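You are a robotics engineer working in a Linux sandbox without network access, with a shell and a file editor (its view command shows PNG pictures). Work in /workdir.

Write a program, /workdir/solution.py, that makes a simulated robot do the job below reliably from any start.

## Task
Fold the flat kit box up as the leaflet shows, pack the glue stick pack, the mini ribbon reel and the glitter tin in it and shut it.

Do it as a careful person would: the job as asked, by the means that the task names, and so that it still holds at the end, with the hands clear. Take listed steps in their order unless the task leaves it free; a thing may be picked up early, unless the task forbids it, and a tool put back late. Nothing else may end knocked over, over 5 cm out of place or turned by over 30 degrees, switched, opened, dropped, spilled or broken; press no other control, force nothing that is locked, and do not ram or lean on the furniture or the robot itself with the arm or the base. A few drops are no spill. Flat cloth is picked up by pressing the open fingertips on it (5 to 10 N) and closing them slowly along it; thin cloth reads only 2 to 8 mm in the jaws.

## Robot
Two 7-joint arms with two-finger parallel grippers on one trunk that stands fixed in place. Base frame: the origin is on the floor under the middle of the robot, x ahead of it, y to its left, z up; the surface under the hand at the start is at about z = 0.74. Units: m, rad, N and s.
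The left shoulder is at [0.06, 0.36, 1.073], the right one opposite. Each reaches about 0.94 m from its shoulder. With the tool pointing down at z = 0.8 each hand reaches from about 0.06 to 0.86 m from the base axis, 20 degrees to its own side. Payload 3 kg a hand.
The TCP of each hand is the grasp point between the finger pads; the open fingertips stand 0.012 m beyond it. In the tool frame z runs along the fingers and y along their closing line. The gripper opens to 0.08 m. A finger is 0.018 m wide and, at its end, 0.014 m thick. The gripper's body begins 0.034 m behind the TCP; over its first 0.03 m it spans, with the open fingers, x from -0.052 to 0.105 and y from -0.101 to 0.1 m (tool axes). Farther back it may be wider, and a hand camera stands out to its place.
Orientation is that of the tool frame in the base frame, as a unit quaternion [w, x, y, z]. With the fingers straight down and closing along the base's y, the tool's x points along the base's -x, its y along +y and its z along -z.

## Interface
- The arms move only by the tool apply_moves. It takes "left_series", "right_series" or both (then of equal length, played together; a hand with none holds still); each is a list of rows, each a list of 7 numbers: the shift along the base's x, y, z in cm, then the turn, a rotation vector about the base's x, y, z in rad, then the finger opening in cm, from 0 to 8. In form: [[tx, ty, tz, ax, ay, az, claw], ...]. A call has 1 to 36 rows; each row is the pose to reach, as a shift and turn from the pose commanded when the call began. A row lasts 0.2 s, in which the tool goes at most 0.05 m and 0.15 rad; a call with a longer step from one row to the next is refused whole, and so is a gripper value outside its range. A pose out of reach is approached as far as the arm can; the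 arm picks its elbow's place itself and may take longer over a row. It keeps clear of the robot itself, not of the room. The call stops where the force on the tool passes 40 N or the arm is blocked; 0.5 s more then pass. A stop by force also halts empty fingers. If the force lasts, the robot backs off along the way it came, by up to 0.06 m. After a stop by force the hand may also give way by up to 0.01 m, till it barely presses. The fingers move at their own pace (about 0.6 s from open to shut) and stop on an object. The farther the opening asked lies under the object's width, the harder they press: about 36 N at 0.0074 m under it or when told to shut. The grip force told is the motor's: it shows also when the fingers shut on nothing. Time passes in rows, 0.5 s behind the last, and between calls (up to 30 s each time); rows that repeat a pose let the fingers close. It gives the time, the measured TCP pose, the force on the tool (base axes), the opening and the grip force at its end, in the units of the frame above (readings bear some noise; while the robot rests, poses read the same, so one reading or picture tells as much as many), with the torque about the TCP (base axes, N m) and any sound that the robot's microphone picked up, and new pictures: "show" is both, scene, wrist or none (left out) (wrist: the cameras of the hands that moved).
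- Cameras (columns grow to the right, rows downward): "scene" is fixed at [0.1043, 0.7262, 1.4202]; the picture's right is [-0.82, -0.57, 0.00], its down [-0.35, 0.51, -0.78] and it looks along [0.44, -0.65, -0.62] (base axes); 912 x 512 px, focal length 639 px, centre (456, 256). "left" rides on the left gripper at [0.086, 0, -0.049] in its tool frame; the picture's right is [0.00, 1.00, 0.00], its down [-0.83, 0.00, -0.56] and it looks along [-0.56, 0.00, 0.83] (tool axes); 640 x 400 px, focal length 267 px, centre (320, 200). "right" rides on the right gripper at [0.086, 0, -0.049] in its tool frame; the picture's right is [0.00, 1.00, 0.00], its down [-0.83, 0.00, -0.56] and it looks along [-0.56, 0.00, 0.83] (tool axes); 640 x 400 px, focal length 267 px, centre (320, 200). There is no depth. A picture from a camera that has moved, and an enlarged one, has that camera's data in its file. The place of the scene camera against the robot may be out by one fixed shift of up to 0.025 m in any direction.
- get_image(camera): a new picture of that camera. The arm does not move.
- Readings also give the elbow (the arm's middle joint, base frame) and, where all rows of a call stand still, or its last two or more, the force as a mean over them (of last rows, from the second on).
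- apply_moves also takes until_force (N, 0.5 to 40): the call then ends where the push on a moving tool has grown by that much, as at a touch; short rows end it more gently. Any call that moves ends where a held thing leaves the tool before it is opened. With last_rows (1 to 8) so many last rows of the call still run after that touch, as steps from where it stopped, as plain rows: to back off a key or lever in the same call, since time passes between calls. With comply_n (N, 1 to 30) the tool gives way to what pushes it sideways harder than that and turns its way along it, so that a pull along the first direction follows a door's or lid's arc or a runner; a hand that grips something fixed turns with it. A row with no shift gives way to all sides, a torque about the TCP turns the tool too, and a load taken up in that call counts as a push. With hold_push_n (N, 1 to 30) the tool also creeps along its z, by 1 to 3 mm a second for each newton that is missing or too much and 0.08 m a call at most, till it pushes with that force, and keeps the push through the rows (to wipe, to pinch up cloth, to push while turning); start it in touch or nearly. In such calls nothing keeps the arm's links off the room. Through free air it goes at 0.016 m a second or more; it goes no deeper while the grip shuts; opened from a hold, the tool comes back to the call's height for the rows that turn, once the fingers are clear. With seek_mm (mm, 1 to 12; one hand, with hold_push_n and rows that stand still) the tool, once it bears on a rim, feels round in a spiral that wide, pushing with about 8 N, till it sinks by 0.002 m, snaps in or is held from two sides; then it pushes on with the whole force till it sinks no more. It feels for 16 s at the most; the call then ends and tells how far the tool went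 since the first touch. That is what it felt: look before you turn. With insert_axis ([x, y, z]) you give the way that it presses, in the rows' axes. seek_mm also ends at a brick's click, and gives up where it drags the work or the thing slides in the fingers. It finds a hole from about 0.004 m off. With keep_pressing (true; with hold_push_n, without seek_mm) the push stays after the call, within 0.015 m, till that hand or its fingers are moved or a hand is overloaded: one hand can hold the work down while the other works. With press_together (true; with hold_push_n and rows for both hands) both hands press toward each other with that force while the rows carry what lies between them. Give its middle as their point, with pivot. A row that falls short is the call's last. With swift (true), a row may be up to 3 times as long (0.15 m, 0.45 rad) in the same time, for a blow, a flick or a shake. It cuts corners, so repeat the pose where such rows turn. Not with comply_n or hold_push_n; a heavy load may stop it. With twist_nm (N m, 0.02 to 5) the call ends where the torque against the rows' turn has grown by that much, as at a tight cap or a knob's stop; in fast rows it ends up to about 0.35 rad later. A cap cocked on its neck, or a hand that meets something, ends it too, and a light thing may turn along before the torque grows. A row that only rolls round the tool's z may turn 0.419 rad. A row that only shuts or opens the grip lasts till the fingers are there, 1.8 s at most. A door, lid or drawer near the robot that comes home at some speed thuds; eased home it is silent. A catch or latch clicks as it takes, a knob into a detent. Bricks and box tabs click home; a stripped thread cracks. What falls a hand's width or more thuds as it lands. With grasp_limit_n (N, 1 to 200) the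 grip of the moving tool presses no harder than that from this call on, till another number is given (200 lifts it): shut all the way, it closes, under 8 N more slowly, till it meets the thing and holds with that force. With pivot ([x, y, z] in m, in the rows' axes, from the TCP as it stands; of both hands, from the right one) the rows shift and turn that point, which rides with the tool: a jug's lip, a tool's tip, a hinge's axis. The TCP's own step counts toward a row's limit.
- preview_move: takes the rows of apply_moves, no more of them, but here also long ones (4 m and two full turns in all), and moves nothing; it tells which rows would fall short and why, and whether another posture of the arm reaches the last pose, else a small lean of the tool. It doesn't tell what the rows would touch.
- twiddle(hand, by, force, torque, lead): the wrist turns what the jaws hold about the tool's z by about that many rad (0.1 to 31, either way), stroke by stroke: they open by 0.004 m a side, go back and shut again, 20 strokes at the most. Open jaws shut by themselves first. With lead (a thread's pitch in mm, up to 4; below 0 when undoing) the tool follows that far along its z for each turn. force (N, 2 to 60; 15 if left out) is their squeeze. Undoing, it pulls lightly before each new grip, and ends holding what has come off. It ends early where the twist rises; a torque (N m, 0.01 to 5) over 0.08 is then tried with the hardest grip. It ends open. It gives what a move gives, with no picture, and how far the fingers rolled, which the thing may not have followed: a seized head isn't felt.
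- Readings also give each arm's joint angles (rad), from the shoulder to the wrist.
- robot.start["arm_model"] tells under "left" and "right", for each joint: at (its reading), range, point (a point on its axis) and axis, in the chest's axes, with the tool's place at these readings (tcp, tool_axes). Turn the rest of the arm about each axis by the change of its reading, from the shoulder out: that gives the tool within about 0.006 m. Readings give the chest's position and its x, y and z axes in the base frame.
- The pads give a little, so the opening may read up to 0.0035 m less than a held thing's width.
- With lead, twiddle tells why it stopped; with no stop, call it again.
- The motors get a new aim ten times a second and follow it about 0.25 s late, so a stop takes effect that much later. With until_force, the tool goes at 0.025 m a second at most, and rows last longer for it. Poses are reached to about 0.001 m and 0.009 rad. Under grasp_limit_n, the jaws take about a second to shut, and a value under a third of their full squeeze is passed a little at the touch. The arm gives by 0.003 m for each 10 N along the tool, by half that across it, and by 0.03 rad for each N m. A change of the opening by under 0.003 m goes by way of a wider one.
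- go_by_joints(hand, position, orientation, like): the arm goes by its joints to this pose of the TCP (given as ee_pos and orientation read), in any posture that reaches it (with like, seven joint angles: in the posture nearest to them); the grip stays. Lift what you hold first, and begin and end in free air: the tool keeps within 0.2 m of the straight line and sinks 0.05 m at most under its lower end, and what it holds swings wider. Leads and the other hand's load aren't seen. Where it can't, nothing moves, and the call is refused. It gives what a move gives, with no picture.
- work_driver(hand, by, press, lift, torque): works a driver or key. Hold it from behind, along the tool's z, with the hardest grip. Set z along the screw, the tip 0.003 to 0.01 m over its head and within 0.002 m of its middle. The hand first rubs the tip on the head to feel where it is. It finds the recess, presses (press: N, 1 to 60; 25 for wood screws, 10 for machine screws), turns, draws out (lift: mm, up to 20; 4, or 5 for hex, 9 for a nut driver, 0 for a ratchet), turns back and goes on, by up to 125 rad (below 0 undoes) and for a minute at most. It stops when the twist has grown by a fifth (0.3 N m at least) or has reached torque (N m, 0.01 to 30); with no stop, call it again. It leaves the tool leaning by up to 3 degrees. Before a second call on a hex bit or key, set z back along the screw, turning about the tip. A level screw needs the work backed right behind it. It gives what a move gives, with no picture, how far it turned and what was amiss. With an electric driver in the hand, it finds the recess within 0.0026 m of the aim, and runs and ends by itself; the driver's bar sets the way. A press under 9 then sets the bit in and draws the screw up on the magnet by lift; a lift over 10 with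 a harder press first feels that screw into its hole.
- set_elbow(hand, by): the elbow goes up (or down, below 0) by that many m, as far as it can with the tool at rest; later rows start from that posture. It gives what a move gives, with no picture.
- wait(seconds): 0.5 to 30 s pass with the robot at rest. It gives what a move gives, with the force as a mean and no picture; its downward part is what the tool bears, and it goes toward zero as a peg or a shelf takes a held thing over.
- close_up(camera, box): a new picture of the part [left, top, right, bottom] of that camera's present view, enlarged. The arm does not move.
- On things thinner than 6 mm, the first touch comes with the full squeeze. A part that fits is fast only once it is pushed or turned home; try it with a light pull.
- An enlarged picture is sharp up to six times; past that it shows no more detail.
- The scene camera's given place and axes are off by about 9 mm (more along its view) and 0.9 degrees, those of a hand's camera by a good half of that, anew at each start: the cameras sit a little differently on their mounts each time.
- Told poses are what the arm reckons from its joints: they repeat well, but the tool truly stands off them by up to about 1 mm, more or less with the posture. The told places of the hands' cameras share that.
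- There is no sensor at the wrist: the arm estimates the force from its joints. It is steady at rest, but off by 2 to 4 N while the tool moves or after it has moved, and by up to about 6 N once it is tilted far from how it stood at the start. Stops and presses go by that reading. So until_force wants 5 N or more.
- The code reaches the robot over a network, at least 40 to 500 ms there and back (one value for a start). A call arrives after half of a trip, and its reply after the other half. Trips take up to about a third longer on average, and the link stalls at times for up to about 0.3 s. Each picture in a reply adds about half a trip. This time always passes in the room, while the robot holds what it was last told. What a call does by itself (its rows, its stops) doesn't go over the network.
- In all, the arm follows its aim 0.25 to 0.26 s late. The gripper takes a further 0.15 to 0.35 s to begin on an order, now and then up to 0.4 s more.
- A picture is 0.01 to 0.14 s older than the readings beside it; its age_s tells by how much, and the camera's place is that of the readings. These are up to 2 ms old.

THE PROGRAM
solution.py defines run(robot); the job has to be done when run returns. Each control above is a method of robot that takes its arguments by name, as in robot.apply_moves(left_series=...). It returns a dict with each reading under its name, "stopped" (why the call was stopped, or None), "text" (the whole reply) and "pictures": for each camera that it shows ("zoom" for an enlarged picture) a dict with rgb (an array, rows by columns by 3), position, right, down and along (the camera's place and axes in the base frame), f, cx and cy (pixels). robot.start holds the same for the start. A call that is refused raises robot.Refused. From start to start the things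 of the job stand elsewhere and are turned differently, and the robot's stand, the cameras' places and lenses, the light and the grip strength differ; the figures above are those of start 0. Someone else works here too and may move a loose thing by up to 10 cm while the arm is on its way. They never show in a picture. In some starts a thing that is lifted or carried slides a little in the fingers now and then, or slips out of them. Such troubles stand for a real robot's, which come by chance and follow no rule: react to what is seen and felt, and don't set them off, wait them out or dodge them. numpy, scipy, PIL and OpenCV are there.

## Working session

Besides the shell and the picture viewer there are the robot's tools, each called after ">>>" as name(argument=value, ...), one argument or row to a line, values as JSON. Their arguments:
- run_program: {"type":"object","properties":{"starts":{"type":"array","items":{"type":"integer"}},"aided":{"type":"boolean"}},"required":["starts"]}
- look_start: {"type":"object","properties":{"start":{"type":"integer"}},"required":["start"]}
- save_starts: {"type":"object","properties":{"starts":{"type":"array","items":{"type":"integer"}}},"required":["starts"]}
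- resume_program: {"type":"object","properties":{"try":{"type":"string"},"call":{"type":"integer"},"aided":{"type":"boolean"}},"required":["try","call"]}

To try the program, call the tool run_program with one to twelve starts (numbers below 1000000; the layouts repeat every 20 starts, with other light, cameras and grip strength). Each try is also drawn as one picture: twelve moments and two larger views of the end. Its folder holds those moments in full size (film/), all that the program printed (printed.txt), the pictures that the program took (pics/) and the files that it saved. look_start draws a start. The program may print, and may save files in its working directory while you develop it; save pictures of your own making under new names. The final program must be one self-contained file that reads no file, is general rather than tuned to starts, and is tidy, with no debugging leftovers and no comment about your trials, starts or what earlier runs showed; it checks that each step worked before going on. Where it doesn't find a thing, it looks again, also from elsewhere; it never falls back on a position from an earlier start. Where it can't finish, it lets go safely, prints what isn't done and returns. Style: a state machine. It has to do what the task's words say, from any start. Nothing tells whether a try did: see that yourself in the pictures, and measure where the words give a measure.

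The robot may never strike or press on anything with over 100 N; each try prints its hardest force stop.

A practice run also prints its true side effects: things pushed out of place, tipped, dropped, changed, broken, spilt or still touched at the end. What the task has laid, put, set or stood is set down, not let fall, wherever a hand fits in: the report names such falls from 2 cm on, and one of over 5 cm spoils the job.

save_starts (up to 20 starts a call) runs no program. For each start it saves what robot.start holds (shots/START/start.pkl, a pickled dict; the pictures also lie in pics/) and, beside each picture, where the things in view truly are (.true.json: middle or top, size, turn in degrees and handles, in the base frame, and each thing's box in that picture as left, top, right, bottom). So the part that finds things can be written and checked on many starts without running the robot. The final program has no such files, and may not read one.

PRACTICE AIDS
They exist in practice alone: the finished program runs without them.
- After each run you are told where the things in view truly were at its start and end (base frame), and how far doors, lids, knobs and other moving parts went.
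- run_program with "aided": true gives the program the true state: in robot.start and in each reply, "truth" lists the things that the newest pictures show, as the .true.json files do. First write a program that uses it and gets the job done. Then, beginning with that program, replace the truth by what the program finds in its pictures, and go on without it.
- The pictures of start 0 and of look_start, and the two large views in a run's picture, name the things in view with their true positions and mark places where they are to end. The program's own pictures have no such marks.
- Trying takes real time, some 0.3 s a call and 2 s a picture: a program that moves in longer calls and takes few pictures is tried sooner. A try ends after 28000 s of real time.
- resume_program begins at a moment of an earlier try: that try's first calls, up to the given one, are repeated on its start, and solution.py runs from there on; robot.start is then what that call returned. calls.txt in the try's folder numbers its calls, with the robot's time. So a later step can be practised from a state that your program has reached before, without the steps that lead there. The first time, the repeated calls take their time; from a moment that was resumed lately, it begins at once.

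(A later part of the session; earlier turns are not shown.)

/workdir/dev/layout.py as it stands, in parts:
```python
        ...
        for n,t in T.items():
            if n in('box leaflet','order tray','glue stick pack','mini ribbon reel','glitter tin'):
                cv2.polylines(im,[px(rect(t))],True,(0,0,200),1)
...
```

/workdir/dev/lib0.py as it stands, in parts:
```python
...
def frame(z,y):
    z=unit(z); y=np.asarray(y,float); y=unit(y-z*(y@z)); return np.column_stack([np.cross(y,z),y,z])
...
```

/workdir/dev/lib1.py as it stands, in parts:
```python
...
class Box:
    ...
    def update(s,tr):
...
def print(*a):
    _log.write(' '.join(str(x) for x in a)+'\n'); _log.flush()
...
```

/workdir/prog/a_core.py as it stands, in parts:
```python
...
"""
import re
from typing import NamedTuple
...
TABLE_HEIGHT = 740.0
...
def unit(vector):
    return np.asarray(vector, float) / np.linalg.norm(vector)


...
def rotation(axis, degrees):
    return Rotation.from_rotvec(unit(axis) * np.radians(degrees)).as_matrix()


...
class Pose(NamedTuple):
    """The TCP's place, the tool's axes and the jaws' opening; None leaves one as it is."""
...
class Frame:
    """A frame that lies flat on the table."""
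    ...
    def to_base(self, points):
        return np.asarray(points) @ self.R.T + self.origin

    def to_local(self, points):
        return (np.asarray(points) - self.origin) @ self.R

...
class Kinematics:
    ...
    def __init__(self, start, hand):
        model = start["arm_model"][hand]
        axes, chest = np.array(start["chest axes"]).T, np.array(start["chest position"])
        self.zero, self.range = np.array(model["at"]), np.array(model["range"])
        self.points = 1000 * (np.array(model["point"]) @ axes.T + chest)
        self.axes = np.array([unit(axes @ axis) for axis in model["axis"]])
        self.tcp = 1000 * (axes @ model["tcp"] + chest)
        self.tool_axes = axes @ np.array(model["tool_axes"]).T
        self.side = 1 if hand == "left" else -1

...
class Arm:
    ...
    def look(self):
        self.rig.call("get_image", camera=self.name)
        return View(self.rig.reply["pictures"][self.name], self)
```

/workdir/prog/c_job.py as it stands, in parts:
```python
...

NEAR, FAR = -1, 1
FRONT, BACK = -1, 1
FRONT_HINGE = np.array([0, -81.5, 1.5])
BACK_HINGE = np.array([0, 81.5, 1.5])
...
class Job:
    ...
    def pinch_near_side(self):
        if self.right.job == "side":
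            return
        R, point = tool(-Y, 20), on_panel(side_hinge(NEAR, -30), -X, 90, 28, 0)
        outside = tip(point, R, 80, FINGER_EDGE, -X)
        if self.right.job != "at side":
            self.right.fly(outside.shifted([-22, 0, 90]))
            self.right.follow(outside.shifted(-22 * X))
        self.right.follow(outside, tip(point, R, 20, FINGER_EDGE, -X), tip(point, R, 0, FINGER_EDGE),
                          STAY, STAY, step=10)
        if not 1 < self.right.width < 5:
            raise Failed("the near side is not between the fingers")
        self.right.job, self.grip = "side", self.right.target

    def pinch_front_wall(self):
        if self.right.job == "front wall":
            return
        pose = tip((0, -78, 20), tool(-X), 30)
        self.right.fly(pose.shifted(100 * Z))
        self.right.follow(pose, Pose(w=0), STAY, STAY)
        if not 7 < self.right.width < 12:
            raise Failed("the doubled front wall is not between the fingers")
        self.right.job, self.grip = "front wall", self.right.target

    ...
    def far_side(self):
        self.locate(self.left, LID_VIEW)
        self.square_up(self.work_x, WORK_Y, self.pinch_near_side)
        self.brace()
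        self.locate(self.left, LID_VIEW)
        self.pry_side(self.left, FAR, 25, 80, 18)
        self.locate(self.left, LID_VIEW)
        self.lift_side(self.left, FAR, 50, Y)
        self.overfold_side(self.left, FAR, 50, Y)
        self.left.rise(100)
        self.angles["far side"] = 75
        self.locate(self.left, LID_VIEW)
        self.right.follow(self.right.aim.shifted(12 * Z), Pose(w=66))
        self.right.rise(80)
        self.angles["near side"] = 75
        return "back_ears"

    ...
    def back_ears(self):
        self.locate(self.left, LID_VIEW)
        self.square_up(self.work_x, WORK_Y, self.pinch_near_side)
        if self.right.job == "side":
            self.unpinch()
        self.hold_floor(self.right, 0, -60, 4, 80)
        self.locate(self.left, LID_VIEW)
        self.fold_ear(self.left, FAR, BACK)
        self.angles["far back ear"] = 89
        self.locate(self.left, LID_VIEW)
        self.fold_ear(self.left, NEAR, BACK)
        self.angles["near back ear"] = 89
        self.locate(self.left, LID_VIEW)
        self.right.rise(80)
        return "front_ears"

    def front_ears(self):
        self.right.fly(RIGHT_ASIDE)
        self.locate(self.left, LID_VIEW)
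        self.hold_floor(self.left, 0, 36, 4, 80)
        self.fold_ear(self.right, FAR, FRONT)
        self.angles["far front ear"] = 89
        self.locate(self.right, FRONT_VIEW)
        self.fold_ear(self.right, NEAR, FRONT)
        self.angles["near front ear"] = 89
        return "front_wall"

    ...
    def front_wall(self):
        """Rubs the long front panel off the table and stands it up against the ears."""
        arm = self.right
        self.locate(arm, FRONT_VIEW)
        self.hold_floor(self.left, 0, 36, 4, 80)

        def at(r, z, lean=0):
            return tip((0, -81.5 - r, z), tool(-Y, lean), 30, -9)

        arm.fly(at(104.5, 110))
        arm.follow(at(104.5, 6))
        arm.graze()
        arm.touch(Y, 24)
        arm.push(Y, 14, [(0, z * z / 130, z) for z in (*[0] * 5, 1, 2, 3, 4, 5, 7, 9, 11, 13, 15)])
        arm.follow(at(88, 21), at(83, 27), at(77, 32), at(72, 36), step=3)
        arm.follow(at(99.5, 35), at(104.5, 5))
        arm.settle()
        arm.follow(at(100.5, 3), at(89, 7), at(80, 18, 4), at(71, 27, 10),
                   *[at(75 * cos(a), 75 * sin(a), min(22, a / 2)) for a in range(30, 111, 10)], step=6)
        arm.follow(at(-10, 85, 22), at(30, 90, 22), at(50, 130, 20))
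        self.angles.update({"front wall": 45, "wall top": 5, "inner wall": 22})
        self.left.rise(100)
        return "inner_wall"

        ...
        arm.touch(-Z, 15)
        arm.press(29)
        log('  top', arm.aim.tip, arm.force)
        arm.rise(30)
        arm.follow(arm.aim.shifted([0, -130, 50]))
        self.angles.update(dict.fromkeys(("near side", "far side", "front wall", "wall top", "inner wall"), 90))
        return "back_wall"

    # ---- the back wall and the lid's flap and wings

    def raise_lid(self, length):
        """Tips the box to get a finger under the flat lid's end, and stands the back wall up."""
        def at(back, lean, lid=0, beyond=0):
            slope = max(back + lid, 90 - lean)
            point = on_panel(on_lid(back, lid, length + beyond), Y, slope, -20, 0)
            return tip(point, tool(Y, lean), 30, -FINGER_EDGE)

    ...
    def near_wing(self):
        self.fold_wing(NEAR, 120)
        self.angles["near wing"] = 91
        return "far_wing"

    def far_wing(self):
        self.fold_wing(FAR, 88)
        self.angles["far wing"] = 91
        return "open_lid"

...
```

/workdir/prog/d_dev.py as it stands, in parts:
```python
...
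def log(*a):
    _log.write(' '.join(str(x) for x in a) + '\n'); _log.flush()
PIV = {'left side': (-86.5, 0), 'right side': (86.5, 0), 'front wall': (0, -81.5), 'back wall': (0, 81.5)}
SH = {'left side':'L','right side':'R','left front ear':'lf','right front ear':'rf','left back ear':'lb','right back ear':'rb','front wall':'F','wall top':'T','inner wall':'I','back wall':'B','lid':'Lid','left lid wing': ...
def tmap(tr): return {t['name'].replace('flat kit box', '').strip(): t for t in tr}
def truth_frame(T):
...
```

View /tmp/a.png

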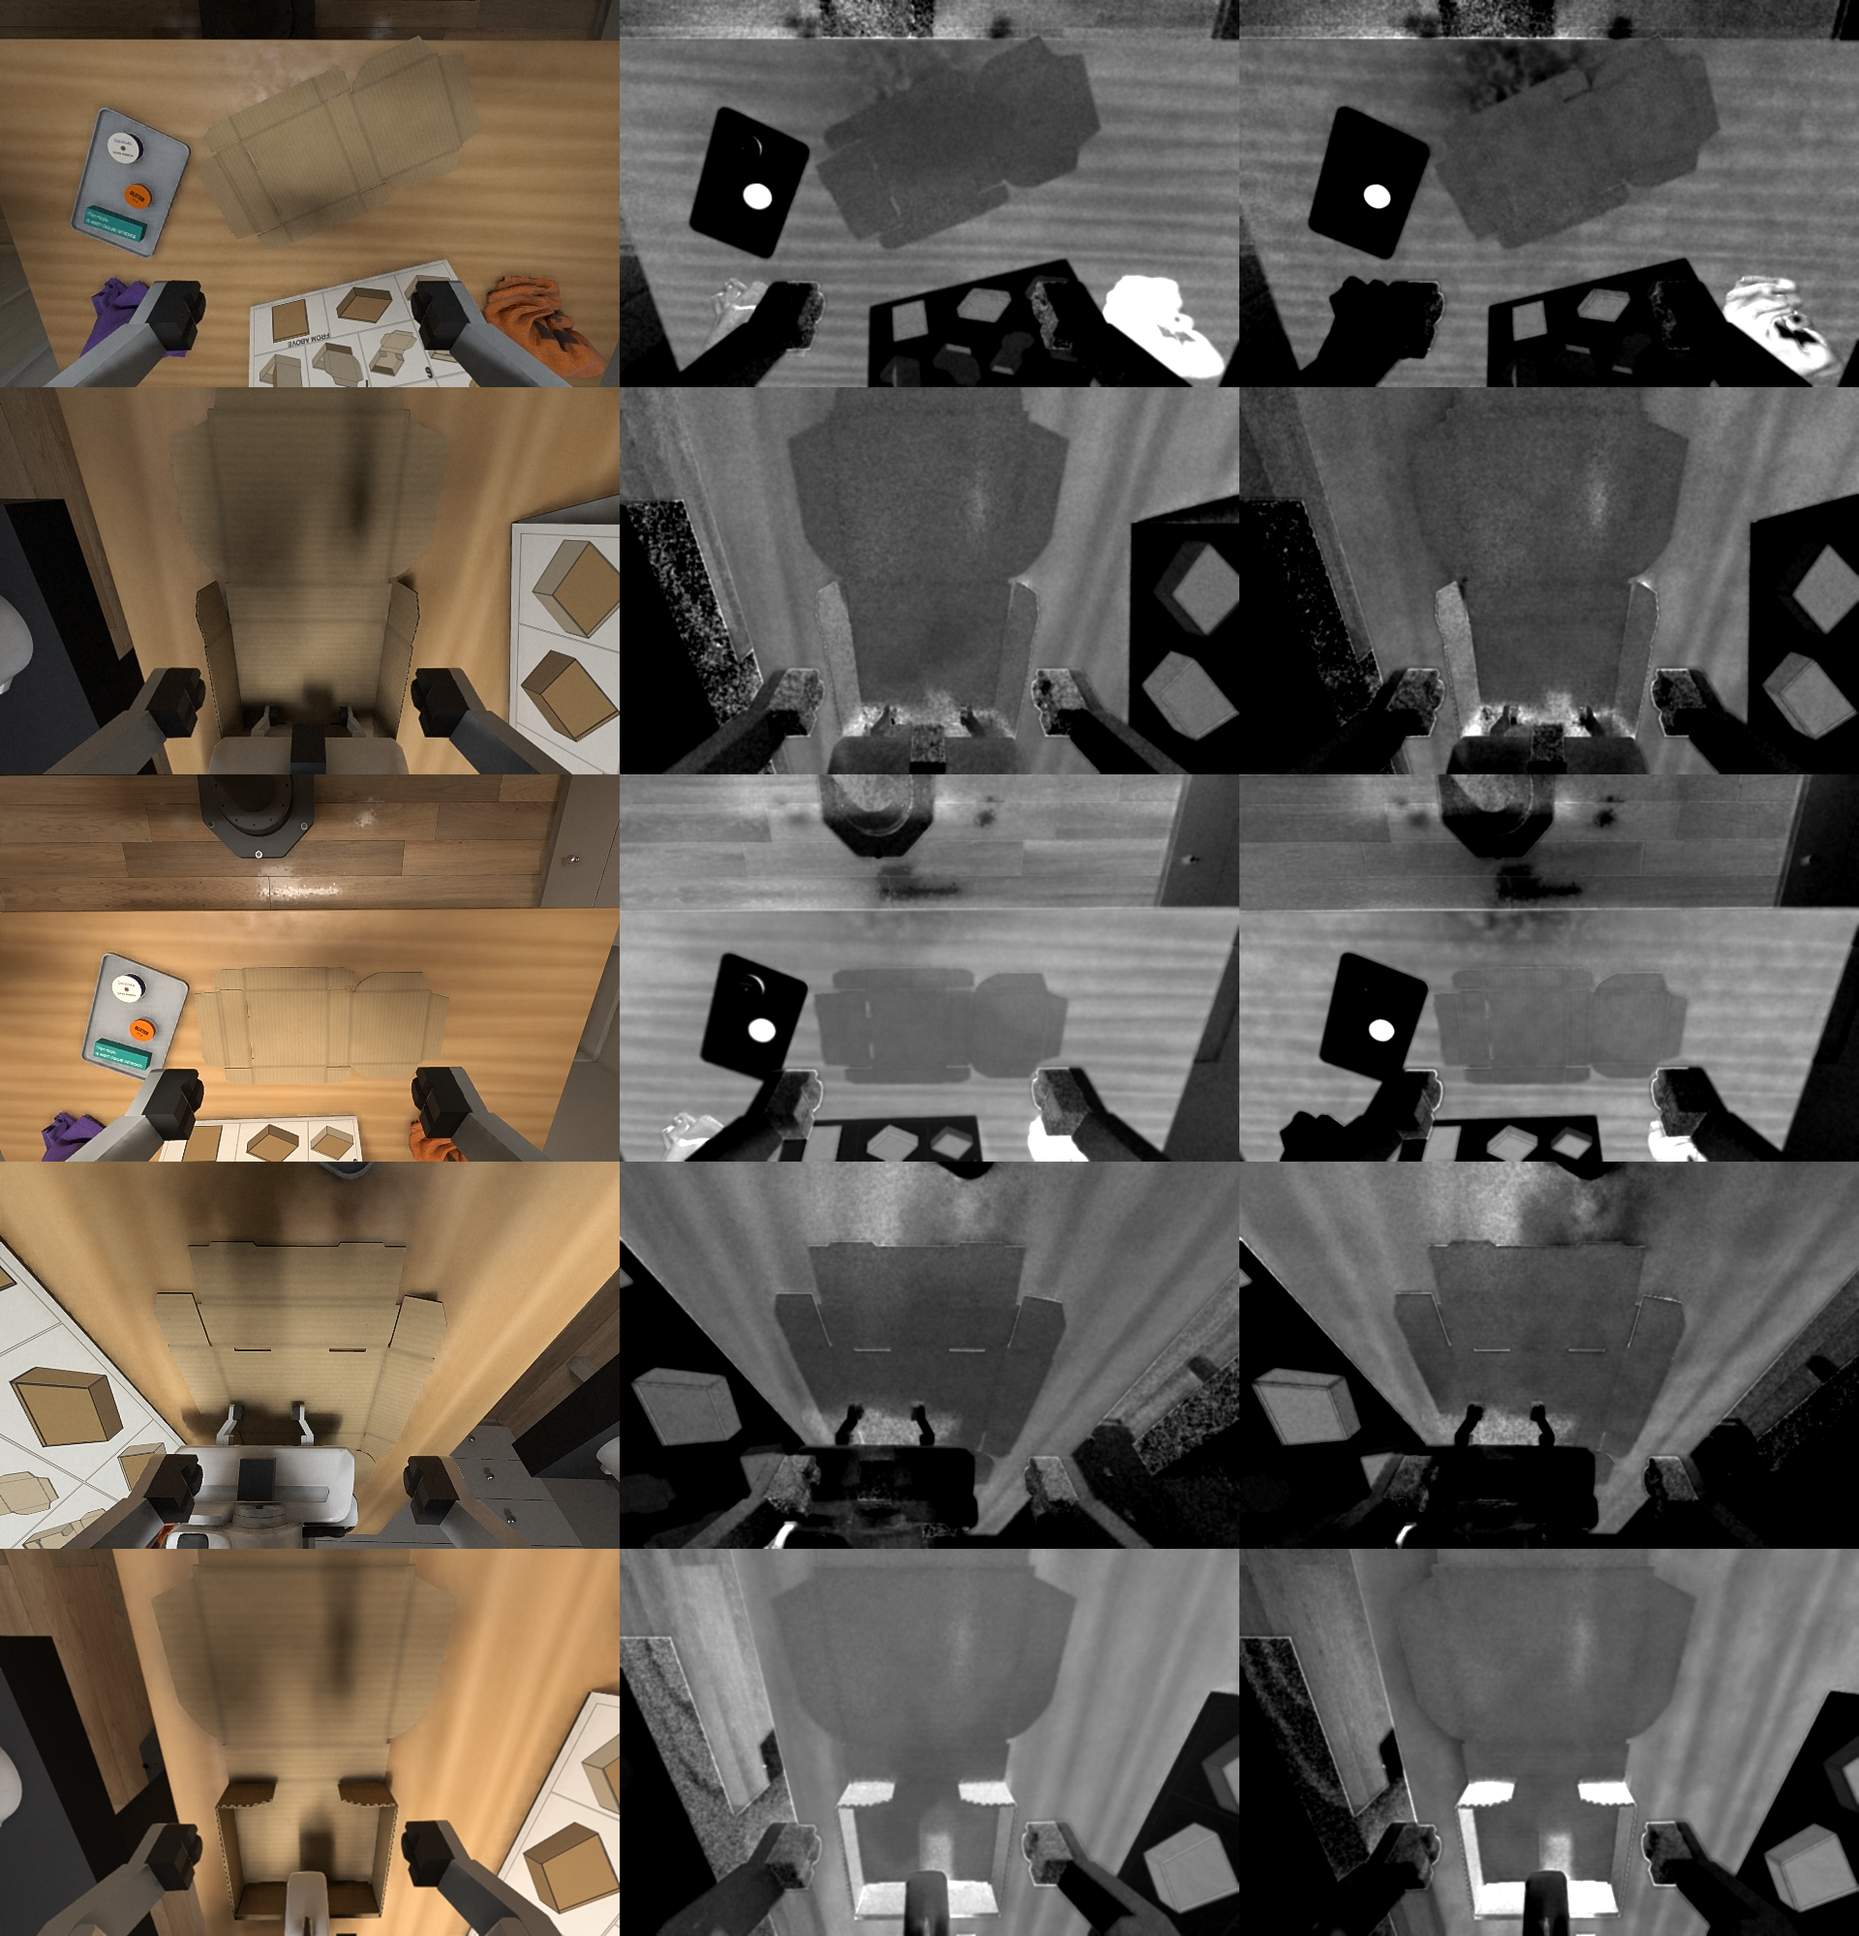

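```bash
cd /workdir; cat > prog/b_vision.py <<'E'


# ---------------------------------------------------------------- the box's model

CARD = 3.0
NEAR, FAR = -1, 1
FRONT, BACK = -1, 1
SIDES = {NEAR: "near", FAR: "far"}
ENDS = {FRONT: "front", BACK: "back"}


class Panel:
    """A panel of the flat blank. Its outline begins and ends at the crease it hangs on."""

    def __init__(self, parent, outline, creases=()):
        self.parent, self.creases = parent, creases   # creases: {edge's number: the panel beyond it}
        self.outline = np.array([(x, y, CARD / 2) for x, y in outline])
        self.middle = self.outline.mean(0)
        self.axis = unit(self.outline[-1] - self.outline[0])
        if np.cross(self.axis, self.middle - self.outline[0])[2] < 0:
            self.axis = -self.axis


def mirrored(half):
    return [*half, *[(-x, y) for x, y in reversed(half)]]


PANELS = {
    "floor": Panel(None, mirrored([(86.5, -81.5), (86.5, 81.5)]),
                   {0: "far side", 1: "back wall", 2: "near side", 3: "front wall"}),
    "front wall": Panel("floor", mirrored([(88, -81.5), (88, -126.5)]), {1: "wall top"}),
    "wall top": Panel("front wall", mirrored([(85, -126.5), (85, -133.5)]), {1: "inner wall"}),
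    "inner wall": Panel("wall top", mirrored([(83, -133.5), (83, -177), (65, -177), (63, -180), (32, -180), (30, -177)])),
    "back wall": Panel("floor", mirrored([(86.5, 81.5), (86.5, 126.5)]), {1: "lid"}),
    "lid": Panel("back wall", mirrored([(82, 126.5), (82, 279)]), {0: "far wing", 1: "flap", 2: "near wing"}),
    "flap": Panel("lid", mirrored([(79, 279), (79, 295), (76, 307), (68, 316)])),
}
for sign, side_name in SIDES.items():
    for part, hung_on, corners, beyond in (
            ("side", "floor", [(86.5, -78.5), (131.5, -78.5), (131.5, 78.5), (86.5, 78.5)],
             {0: f"{side_name} front ear", 2: f"{side_name} back ear"}),
            ("front ear", f"{side_name} side", [(89.5, -78.5), (89.5, -137), (122, -137), (130, -122), (130, -78.5)], {}),
            ("back ear", f"{side_name} side", [(89.5, 78.5), (89.5, 130), (122, 130), (130, 118), (130, 78.5)], {}),
            ("wing", "lid", [(82, 131), (97, 138), (110, 153), (120, 178), (120, 258), (82, 272)], {})):
        PANELS[f"{side_name} {part}"] = Panel(hung_on, [(sign * x, y) for x, y in corners], beyond)


def hanging_on(name):
    """The panel and all that moves with it."""
    return [name] + [other for child, panel in PANELS.items() if panel.parent == name for other in hanging_on(child)]


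class Edges(NamedTuple):
    """Points along the panels' edges, in the box's frame."""
    points: np.ndarray
    along: np.ndarray
    outward: np.ndarray
    flat: np.ndarray   # whether the point lies on a cut edge against the table

    def only(self, chosen):
        return Edges(*(field[chosen] for field in self))


def placements(angles):
    """For each panel, the rotation and the shift that take it from the flat blank to its place."""
    placed = {"floor": (np.eye(3), np.zeros(3))}
    for name in hanging_on("floor")[1:]:
        panel = PANELS[name]
        (R, shift), turn = placed[panel.parent], rotation(panel.axis, angles[name])
        placed[name] = R @ turn, shift + R @ (panel.outline[0] - turn @ panel.outline[0])
    return placed


def visible_edges(angles, eye, names=PANELS, spacing=4):
    """The cut and folded edges of the named panels that no other panel hides from the eye."""
    placed, parts = placements(angles), []
    for name in names:
        panel, (R, shift) = PANELS[name], placed[name]
        face = np.sign((eye - shift - R @ panel.middle) @ R[:, 2])
        creases = {len(panel.outline) - 1: name, **dict(panel.creases)}
        for number, (a, b) in enumerate(zip(panel.outline, np.roll(panel.outline, -1, 0))):
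            fold = angles[creases[number]] if number in creases else None
            count = int(np.linalg.norm(b - a) // spacing)
            if count == 0 or (fold is not None and (fold < 30 or creases[number] != name)):
                continue
            along = unit(b - a)
            outward = np.cross(along, Z) * np.sign(np.cross(along, Z) @ (a - panel.middle))
            corner = face * CARD / 2 * (Z - np.tan(np.radians(min(fold or 0, 90) / 2)) * outward)
            points = (a + corner + np.outer((np.arange(count) + 0.5) / count, b - a)) @ R.T + shift
            parts.append((points, np.tile(R @ along, (count, 1)), np.tile(R @ outward, (count, 1)),
                          np.full(count, fold is None and R[2, 2] > 0.985 and points[:, 2].max() < 30)))
    edges = Edges(*map(np.concatenate, zip(*parts)))
    hidden = edges.points[:, 2] < -3
    for name, (R, shift) in placed.items():
        outline = PANELS[name].outline
        origin, ends = (eye - shift) @ R, (edges.points - shift) @ R
        depth = np.sign(origin[2] - CARD / 2) * (CARD / 2 - ends[:, 2])
        through = ends + (origin - ends) * (depth / (depth + abs(origin[2] - CARD / 2) + 1e-9))[:, None]
        hidden |= (depth > 0.5) & np.all((through > outline.min(0) - 1) & (through < outline.max(0) + 1), axis=1)
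    return edges.only(~hidden)


# ---------------------------------------------------------------- seeing

FINGER_IN_PICTURE = np.array([(0, 400), (0, 385), (130, 300), (165, 268), (222, 268), (222, 355), (130, 400)])


def lookup(image, pixels):
    """The image's values at an array of [column, row] places; zero outside it."""
    table = np.ascontiguousarray(pixels, np.float32).reshape(-1, pixels.shape[-2], 2)
    return cv2.remap(image, table, None, cv2.INTER_LINEAR).reshape(*pixels.shape[:-1], -1)


class View:
    """One picture of a hand's camera, taken with the jaws wide open."""

    def __init__(self, picture, arm, other_hand):
        self.arm, self.rgb = arm, picture["rgb"]
        self.told_place = 1000 * np.array(picture["position"])
        self.told_axes = Rotation.from_matrix(np.array([picture[key] for key in ("right", "down", "along")]).T)
        self.f, self.centre = picture["f"], np.array([picture["cx"], picture["cy"]]) - 0.5
        red, green, _ = np.log(np.moveaxis(self.rgb, -1, 0).astype(np.float32) + 6)
        self.redness, self.brightness = red - green, (red + green) / 2
        self.clear = self.mask_hands(other_hand)
        self.slopes_at = {}

    @property
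    def camera(self):
        """The camera's place and axes, with its mount's error taken out."""
        mount = self.arm.mount
        return (self.told_place + self.told_axes.apply(mount[:3]),
                (self.told_axes * Rotation.from_rotvec(np.radians(mount[3:6]))).as_matrix())

    def project(self, points):
        place, axes = self.camera
        local = (points - place) @ axes
        return self.centre + self.f * local[..., :2] / np.maximum(local[..., 2:], 20)

    def on_level(self, pixels, height):
        """Where the rays through the pixels meet the level at that height over the table."""
        place, axes = self.camera
        rays = np.concatenate([(pixels - self.centre) / self.f, np.ones_like(pixels[..., :1])], -1) @ axes.T
        return place + rays * (TABLE_HEIGHT + height - place[2]) / rays[..., 2:]

    def from_above(self, corner, size, height, scale=1.0):
        """The pixels of a level grid that begins at the corner, with rows along y and columns along x."""
        xs, ys = (np.arange(0, length, scale) + start for start, length in zip(corner, size))
        return self.project(np.stack([*np.meshgrid(xs, ys), np.full((len(ys), len(xs)), TABLE_HEIGHT + height)], -1))

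    def mask_hands(self, hand):
        clear = np.ones(self.rgb.shape[:2], np.float32)
        blocks = [((-26, 26), (-103, 103), (-130, -32)), ((-54, 107), (-22, 22), (-130, -45)),
                  ((-11, 11), (-hand.w / 2 - 22, hand.w / 2 + 22), (-34, 14))]
        outlines = [self.project(hand.p + np.array(list(itertools.product(*block))) @ hand.R.T) for block in blocks]
        for outline in (*outlines, FINGER_IN_PICTURE, FINGER_IN_PICTURE * [-1, 1] + [clear.shape[1], 0]):
            cv2.fillConvexPoly(clear, cv2.convexHull(outline.astype(np.int32)), 0)
        return cv2.erode(clear, np.ones((5, 5)), borderValue=0)

    def slopes(self, blur):
        """The slopes of redness and of brightness, scaled so that a plain edge gives about 1."""
        if blur not in self.slopes_at:
            planes = []
            for plane, step in ((self.redness, 0.05), (self.brightness, 0.2)):
                down, right = np.gradient(cv2.GaussianBlur(plane, (0, 0), blur))
                planes += [slope * self.clear * 2.5 * np.hypot(blur, 0.8) / step for slope in (right, down)]
            self.slopes_at[blur] = np.dstack(planes).astype(np.float32)
        return self.slopes_at[blur]

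    def edges(self, frame, angles, names=PANELS, spacing=4):
        edges = visible_edges(angles, frame.to_local(self.camera[0]), names, spacing)
        if len(edges.points) == 0:
            return edges
        return edges.only(lookup(self.clear, self.project(frame.to_base(edges.points)))[:, 0] > 0.5)

    def trace(self, frame, edges):
        """The edges' pixels, and their normals in the picture, which point off the card."""
        pixels, ahead, beside = (self.project(frame.to_base(edges.points + step))
                                 for step in (0, edges.along, edges.outward))
        normals = (ahead - pixels)[:, ::-1] * [1, -1]
        normals *= np.sign(np.sum(normals * (beside - pixels), 1, keepdims=True) + 1e-9)
        return pixels, normals / (np.linalg.norm(normals, axis=1, keepdims=True) + 1e-9)

    def contrast(self, pixels, normals, flat, blur):
        """How strong an edge lies there. The table is redder than flat card; other edges may go either way."""
        red_x, red_y, bright_x, bright_y = np.moveaxis(lookup(self.slopes(blur), pixels), -1, 0)
        nx, ny = np.moveaxis(normals, -1, 0)
        red, bright = red_x * nx + red_y * ny, bright_x * nx + bright_y * ny
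        crosswise = np.hypot(0.5 * (red_y * nx - red_x * ny), bright_y * nx - bright_x * ny)
        return np.where(flat, red, np.maximum(np.hypot(0.5 * red, bright) - crosswise, 0))

    def support(self, frame, edges, blur=1.2):
        """How well the picture bears each point out, up to 1."""
        if len(edges.points) == 0:
            return np.zeros(0)
        return np.tanh(self.contrast(*self.trace(frame, edges), edges.flat, blur))

    def search(self, frame, angles, reach, swing, step):
        """The best of a grid of places and turns of the box around the frame."""
        eye = frame.to_local(self.camera[0])
        edges = visible_edges(angles, eye, spacing=12)
        blur = round(float(np.clip(0.6 * step * self.f / np.linalg.norm(eye), 1.2, 4)), 1)
        offsets = np.arange(-reach, reach + 0.1, step)
        shifts = np.array([(x, y, 0) for x in offsets for y in offsets])
        best = []
        for yaw in frame.yaw + np.arange(-swing, swing + 0.01, step / 3):
            turned = frame.placed(*frame.origin[:2], yaw)
            pixels = self.project(turned.to_base(edges.points) + shifts[:, None])
            scores = np.tanh(self.contrast(pixels, self.trace(turned, edges)[1], edges.flat, blur)).sum(1)
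            best.append((scores.max(), *(frame.origin + shifts[scores.argmax()])[:2], yaw))
        return frame.placed(*max(best)[1:])

    def match(self, frame, angles, reach):
        """Looks across each edge for its true place; gives a function for the misfit of a frame, in pixels."""
        edges = self.edges(frame, angles)
        pixels, normals = self.trace(frame, edges)
        offsets = np.arange(-reach, reach + 0.1, 0.25)
        profiles = sum(self.contrast(pixels[:, None] + normals[:, None] * offsets[:, None] + slide * normals[:, None, ::-1] * [1, -1],
                                     normals[:, None], edges.flat[:, None], 1.0) for slide in (-1.5, 0, 1.5)) / 3
        peak = profiles.argmax(1)
        found = pixels + normals * offsets[peak, None]
        weights = np.tanh(np.maximum(profiles.max(1) - 0.3, 0)) * (peak % (len(offsets) - 1) > 0)
        weights *= np.where(edges.flat, 1, 0.3)
        return lambda frame: weights * np.sum(normals * (self.project(frame.to_base(edges.points)) - found), 1)

    def angle(self, frame, angles, name, low, high):
        """The angle at which the picture bears a panel out best."""
        def score(angle):
            edges = self.edges(frame, {**angles, name: angle}, hanging_on(name))
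            return np.sum(self.support(frame, edges) - 0.35)

        return max(np.arange(low, high + 0.1, 2.0), key=score)


def fit(views, frame, angles, arms=()):
    """Refines the box's frame on the pictures, and with it the mounts of these arms' cameras."""
    spread = np.tile([3, 3, 3, 0.3, 0.3, 0.3], len(arms))

    def take(values):
        for arm, mount in zip(arms, values[3:].reshape(-1, 6)):
            arm.mount = mount
        return frame.placed(*values[:3])

    values = np.r_[frame.origin[:2], frame.yaw, *(arm.mount for arm in arms)]
    for reach in (6, 4, 3, 2):
        matches = [view.match(take(values), angles, reach) for view in views]

        def misfit(trial):
            placed = take(trial)
            pixels = np.concatenate([match(placed) for match in matches])
            return np.r_[np.arcsinh(pixels * 6 / reach) * reach / 6, 2 * trial[3:] / spread]

        values = least_squares(misfit, values, max_nfev=15).x
    return take(values)


WORK_Y = 290


class Thing(NamedTuple):
    width: float
    spot: tuple
    camera: tuple


THINGS = {"mini ribbon reel": Thing(52, (38, -24), (-1, -1, 0)),
          "glitter tin": Thing(46, (40, 31), (-1, -1, 0)),
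          "glue stick pack": Thing(34, (-30, 5), (0, -1, 0))}
E
sed -i 's/^import re$/import itertools\nimport re/' prog/a_core.py
python3 - <<'E'
p='/workdir/prog/a_core.py'; s=open(p).read()
s=s.replace('''        return View(self.rig.reply["pictures"][self.name], self)''','''        other = self.rig.right if self is self.rig.left else self.rig.left
        return View(self.rig.reply["pictures"][self.name], self, other.measured)''')
open(p,'w').write(s)
p='/workdir/prog/c_job.py'; s=open(p).read()
s=s.replace('NEAR, FAR = -1, 1\nFRONT, BACK = -1, 1\n','')
open(p,'w').write(s)
E
cat > prog/vt.py <<'E'
"""offline vision helpers"""
import sys,pickle,glob,time
exec(open('/workdir/prog/a_core.py').read()+open('/workdir/prog/b_vision.py').read())
d=open('/workdir/prog/d_dev.py').read(); exec(d[d.index('PIV ='):d.index('CALL =')])
np.set_printoptions(precision=2,suppress=True,linewidth=200)
TN={'left side':'near side','right side':'far side','left front ear':'near front ear','right front ear':'far front ear','left back ear':'near back ear','right back ear':'far back ear','front wall':'front wall','wall top':'wall top','inner wall':'inner wall','back wall':'back wall','lid':'lid','left lid wing':'near wing','right lid wing':'far wing','lid flap':'flap'}
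class A:
    def __init__(s,n): s.name=n; s.mount=np.zeros(6)
def load(run):
    arms={n:A(n) for n in('left','right')}; out=[]; ang=dict.fromkeys(PANELS,0.)
    for f in sorted(glob.glob(run+'/v*.pkl')):
        d=pickle.load(open(f,'rb')); pic=dict(d['pic']); pic['rgb']=cv2.imdecode(pic['rgb'],1)
        v=View(pic,arms[d['arm']],Pose(*d['hands']['left' if d['arm']=='right' else 'right'])); v.d=d; v.tag=f.split('/')[-2]+'/'+f.split('/')[-1][:-4]
        T=v.T=tmap(d['truth'] or []); v.tf=truth_frame(T) if '' in T else None
        ang=dict(ang); ang.update({TN[k]:T[k]['now'] for k in TN if k in T}); v.ta=ang; v.state=d['state']
        v.prior=Frame(*d['frame'][:2],d['frame'][3]); out.append(v)
    return arms,out
FLAT=dict.fromkeys(PANELS,0.)
def draw(v,frame,ang,k=2):
    im=cv2.resize(v.rgb[:,:,::-1].copy(),None,fx=k,fy=k,interpolation=cv2.INTER_CUBIC); e=v.edges(frame,ang); s=v.support(frame,e)
    for p,f,q in zip(v.trace(frame,e)[0],e.flat,s): cv2.circle(im,tuple(int(x) for x in np.round(((p+.5)*k-.5)*16)),16,((0,255,0) if f else (255,255,0)) if q>.35 else (0,0,255),-1,16,4)
    cv2.putText(im,v.tag,(5,18),0,.6,(0,0,255),2); return im
def err(f,t): return np.r_[t.to_local(f.origin)[:2],f.yaw-t.yaw]
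def sheet(ims,n=2,path='/tmp/a.png'):
    ims=list(ims)
    while len(ims)%n: ims.append(0*ims[0])
    cv2.imwrite(path,np.vstack([np.hstack(ims[i:i+n]) for i in range(0,len(ims),n)]))
E
cat > /tmp/t1.py <<'E'
exec(open('/workdir/prog/vt.py').read())
for s in (3,14,1,4,8,9):
    arms,vs=load(f'runs/084_start{s}'); t=time.time()
    f=vs[1].search(Frame(500,150,0),FLAT,210,48,6); t1=time.time()
    print(s,err(f,vs[1].tf),end=' '); f=fit(vs[1:2],f,FLAT); print(err(f,vs[1].tf),'%.1f'%(t1-t))
    cal=vs[1:6]
    for _ in range(2): f=fit(cal,f,FLAT,list(arms.values()))
    print('  cal',err(f,vs[2].tf),arms['left'].mount,arms['right'].mount,[round(float(np.sqrt(np.mean(v.match(f,FLAT,2)(f)**2))),2) for v in cal],[round(float(v.support(f,v.edges(f,FLAT)).mean()),2) for v in cal],'%.1f'%(time.time()-t1))
    if s==3: sheet([draw(v,f,FLAT) for v in cal[1:]])
E
python3 /tmp/t1.py
```

```text
3 [-2.21  0.11  0.04] [-3.38  1.02 -0.11] 2.6
  cal [-0.08  1.55  0.08] [ 1.34  0.21  0.08 -0.23  0.06 -0.15] [ 0.45 -4.8  -8.61 -0.05  0.05 -0.16] [0.29, 0.35, 0.38, 0.39, 0.3] [0.5, 0.57, 0.62, 0.64, 0.58] 0.6
14 [-0.74 -0.08 -0.5 ] [3.02 0.44 0.35] 2.5
  cal [0.31 0.77 0.22] [ 0.46 -3.5   1.26 -0.19  0.07  0.38] [-4.48 -1.48  6.11 -0.24 -0.23 -0.04] [0.48, 0.39, 0.4, 0.43, 0.38] [0.66, 0.6, 0.57, 0.64, 0.62] 0.6
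1 [-4.42 -6.47  0.51] [-2.5  -6.42  0.45] 2.4
  cal [0.32 0.1  0.14] [ 2.25  1.01 -3.36 -0.18  0.45  0.46] [-9.33 -1.5   4.71  0.2  -0.55 -0.26] [0.25, 0.28, 0.34, 0.29, 0.36] [0.51, 0.58, 0.57, 0.55, 0.65] 0.7
4 [-1.32  2.96  0.06] [ 0.98 -1.85  0.27] 2.5
  cal [0.21 0.92 0.07] [ 2.54  1.06  6.6   0.09 -0.24  0.12] [-1.6  -0.79 -4.9  -0.09  0.17 -0.33] [0.28, 0.3, 0.37, 0.35, 0.32] [0.44, 0.52, 0.56, 0.59, 0.58] 0.7
8 [-4.88  1.36  0.03] [-7.64 -2.09  0.12] 2.3
  cal [-0.65 -0.17 -0.03] [-4.3   2.53 -0.68 -0.47  0.11  0.17] [3.52 0.08 5.79 0.38 0.07 0.49] [0.35, 0.39, 0.37, 0.51, 0.43] [0.54, 0.6, 0.56, 0.63, 0.61] 0.7
9 [-0.02  0.32 -0.89] [-2.91 -2.42 -1.31] 2.3
  cal [-0.04  0.93  0.03] [-0.69  1.59 -4.89  0.02 -0.03 -0.09] [ 1.2  -4.56 -3.17 -0.34  0.25 -0.42] [0.36, 0.36, 0.38, 0.44, 0.49] [0.54, 0.56, 0.57, 0.67, 0.63] 0.7
```

View /tmp/a.png

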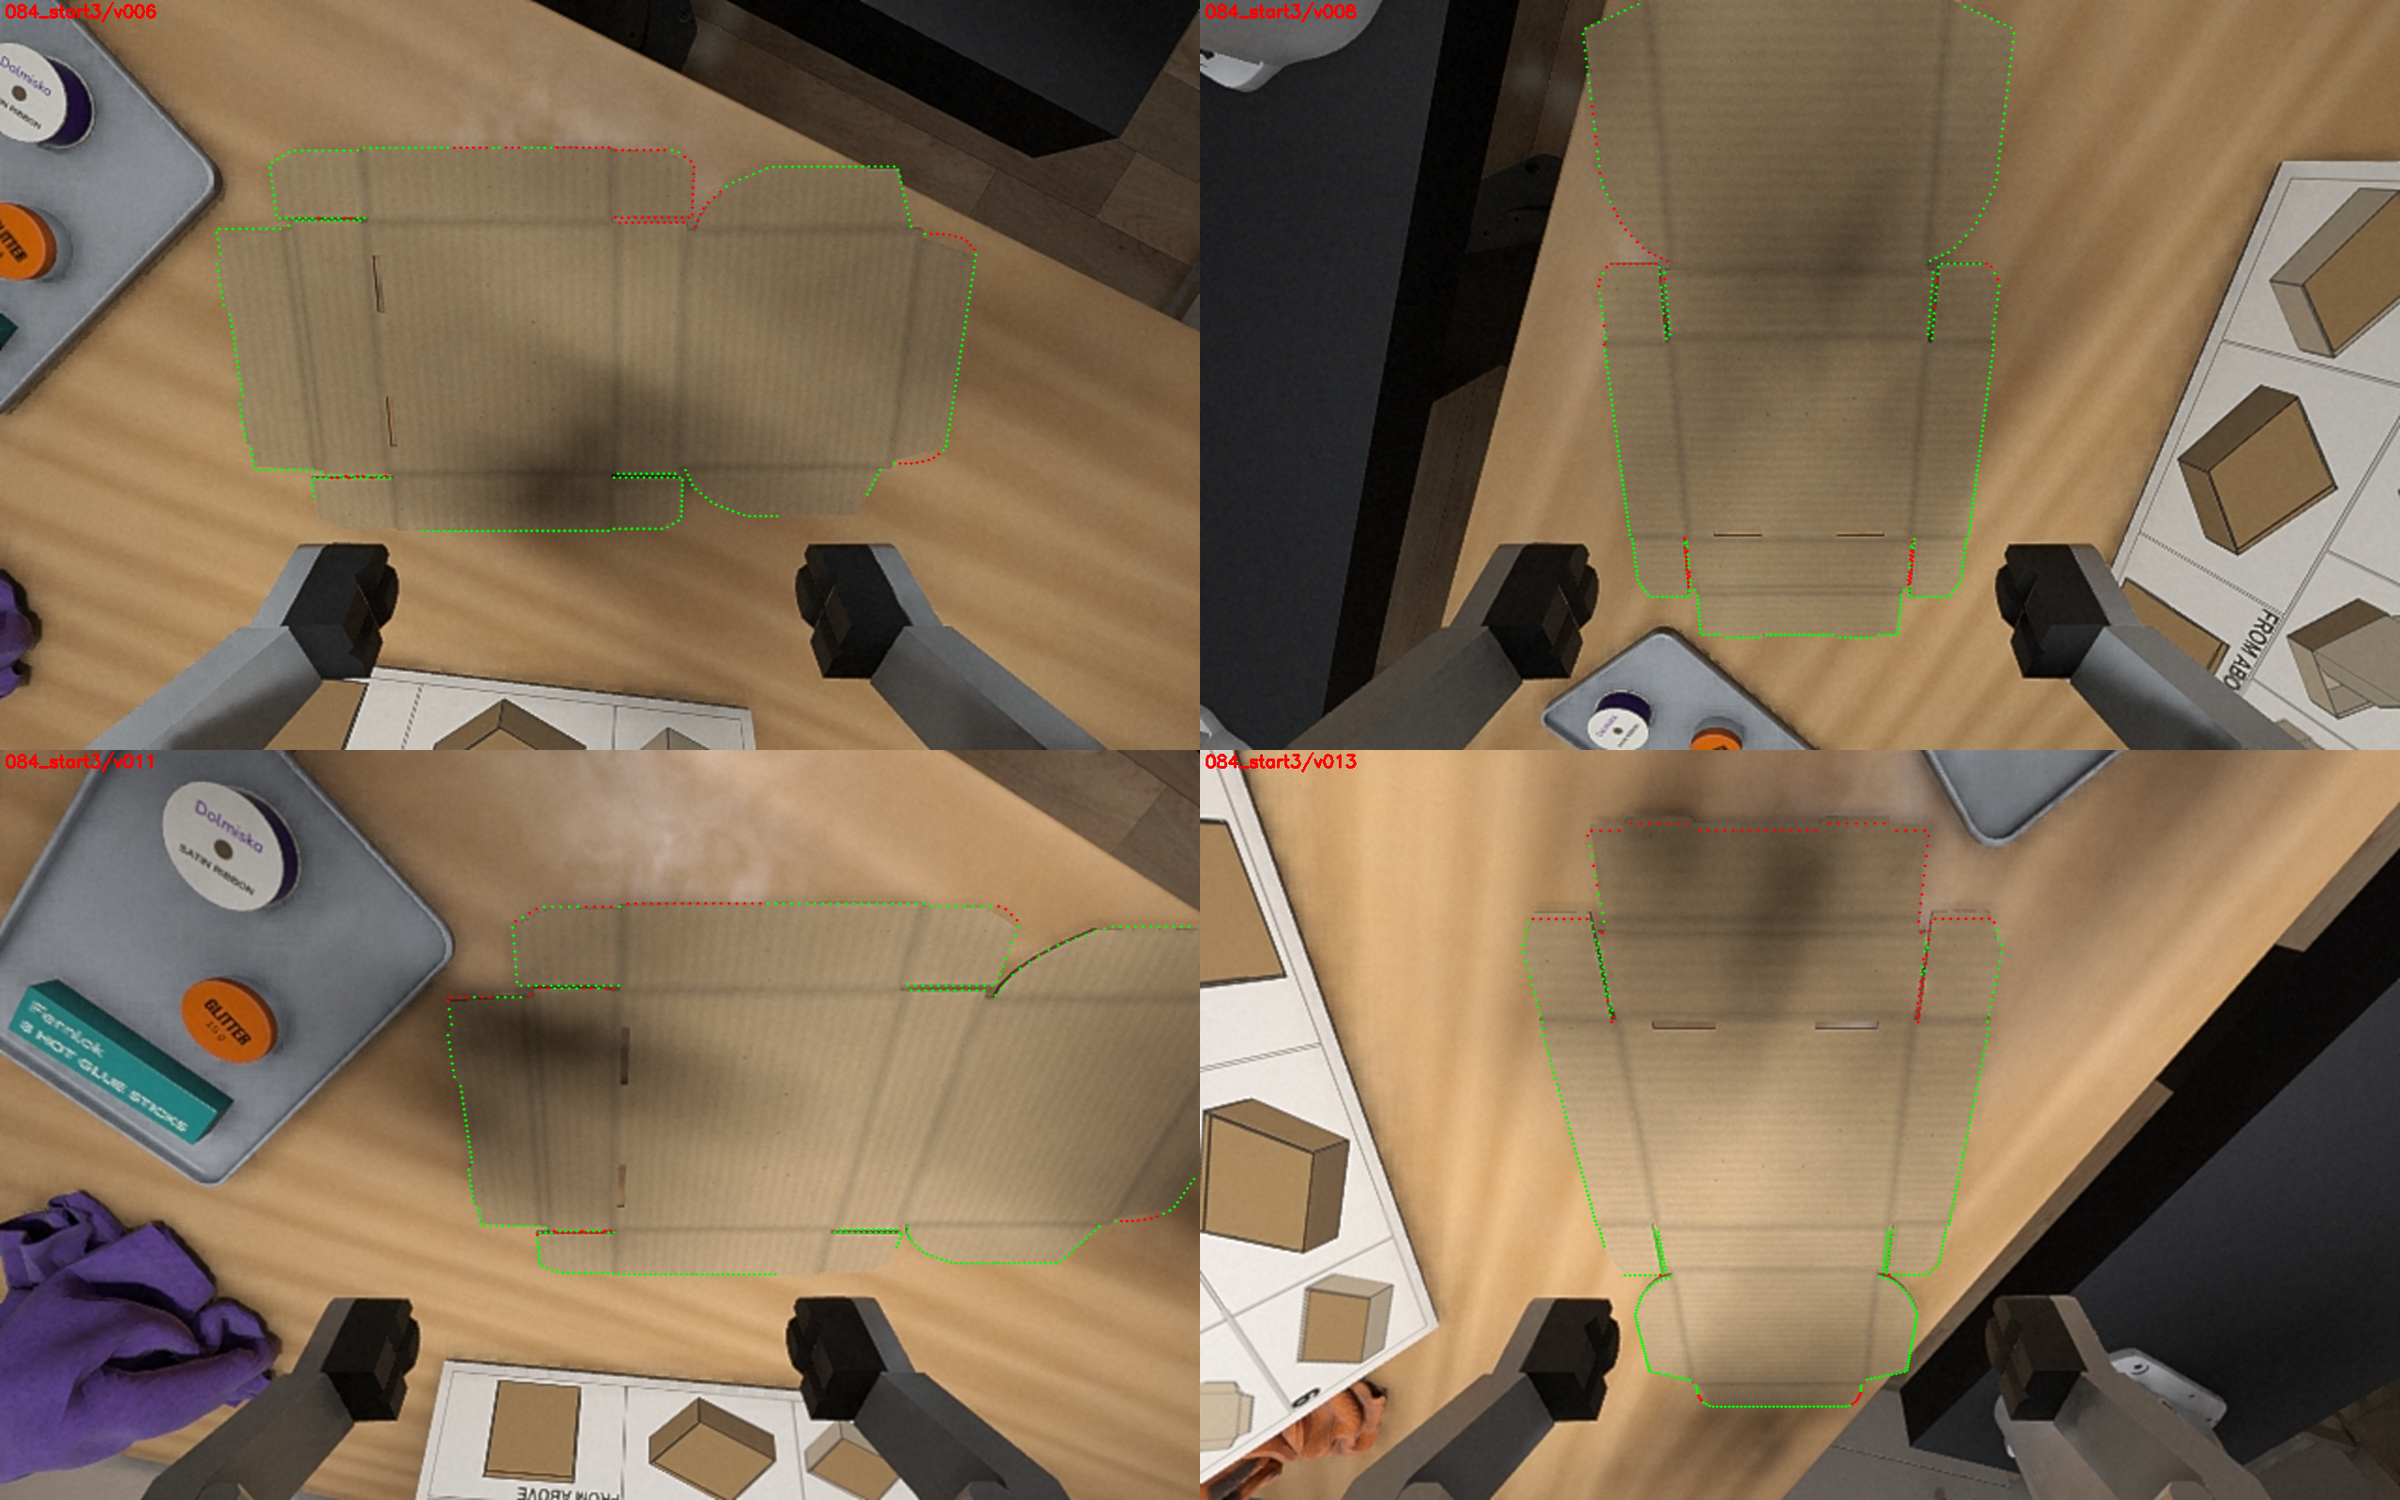

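```bash
cd /workdir; cat > /tmp/t2.py <<'E'
exec(open('/workdir/prog/vt.py').read())
acc=0;W=0
for s in (3,14,1,4,8,9):
    arms,vs=load(f'runs/084_start{s}'); f=vs[2].tf; f=vs[1].search(f,FLAT,12,2,3); f=fit(vs[1:2],f,FLAT)
    for _ in range(2): f=fit(vs[1:6],f,FLAT,list(arms.values()))
    xs,ys=np.meshgrid(np.arange(-145,145,.25),np.arange(-195,330,.25))
    for v in vs[2:6]:
        px=v.project(f.to_base(np.stack([xs,ys,0*xs+3],-1))); w=lookup(v.clear,px)[...,0]
        d=np.linalg.norm(f.to_base(np.stack([xs,ys,0*xs],-1))-v.camera[0],axis=-1); w=w*(300/d)**4
        r=lookup(v.redness,px)[...,0]; b=lookup(v.brightness,px)[...,0]; b=b-cv2.GaussianBlur(b,(0,0),24)
        m=(abs(xs)<60)&(w>0); r=r-np.median(r[m])
        acc=acc+w[...,None]*np.dstack([np.clip(r,-.02,.12),b]); W=W+w
im=acc/W[...,None]; im=(im+im[:,::-1])/2
out=np.hstack([np.clip(im[:,580:,0]*2000+60,0,255),np.clip(im[:,580:,1]*600+150,0,255)]).astype(np.uint8); out=cv2.cvtColor(out,8)
for P in PANELS.values():
    for o in (0,580):
        for a,b in zip(P.outline,np.roll(P.outline,-1,0)):
            for t in np.linspace(0,1,int(np.linalg.norm(b-a)/2)+2):
                q=a+t*(b-a)
                if q[0]>=0: cv2.circle(out,(int(q[0]*4+o),int((q[1]+195)*4)),1,(0,0,255),-1)
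for y in range(-180,330,20): cv2.putText(out,str(y),(0,(y+195)*4+4),0,.4,(255,0,0))
for x in range(20,150,20): cv2.putText(out,'|'+str(x),(x*4-2,10),0,.4,(255,0,0))
cv2.imwrite('/tmp/b.png',out[:1960+140])
E
python3 /tmp/t2.py
```

```text
(no output)
```

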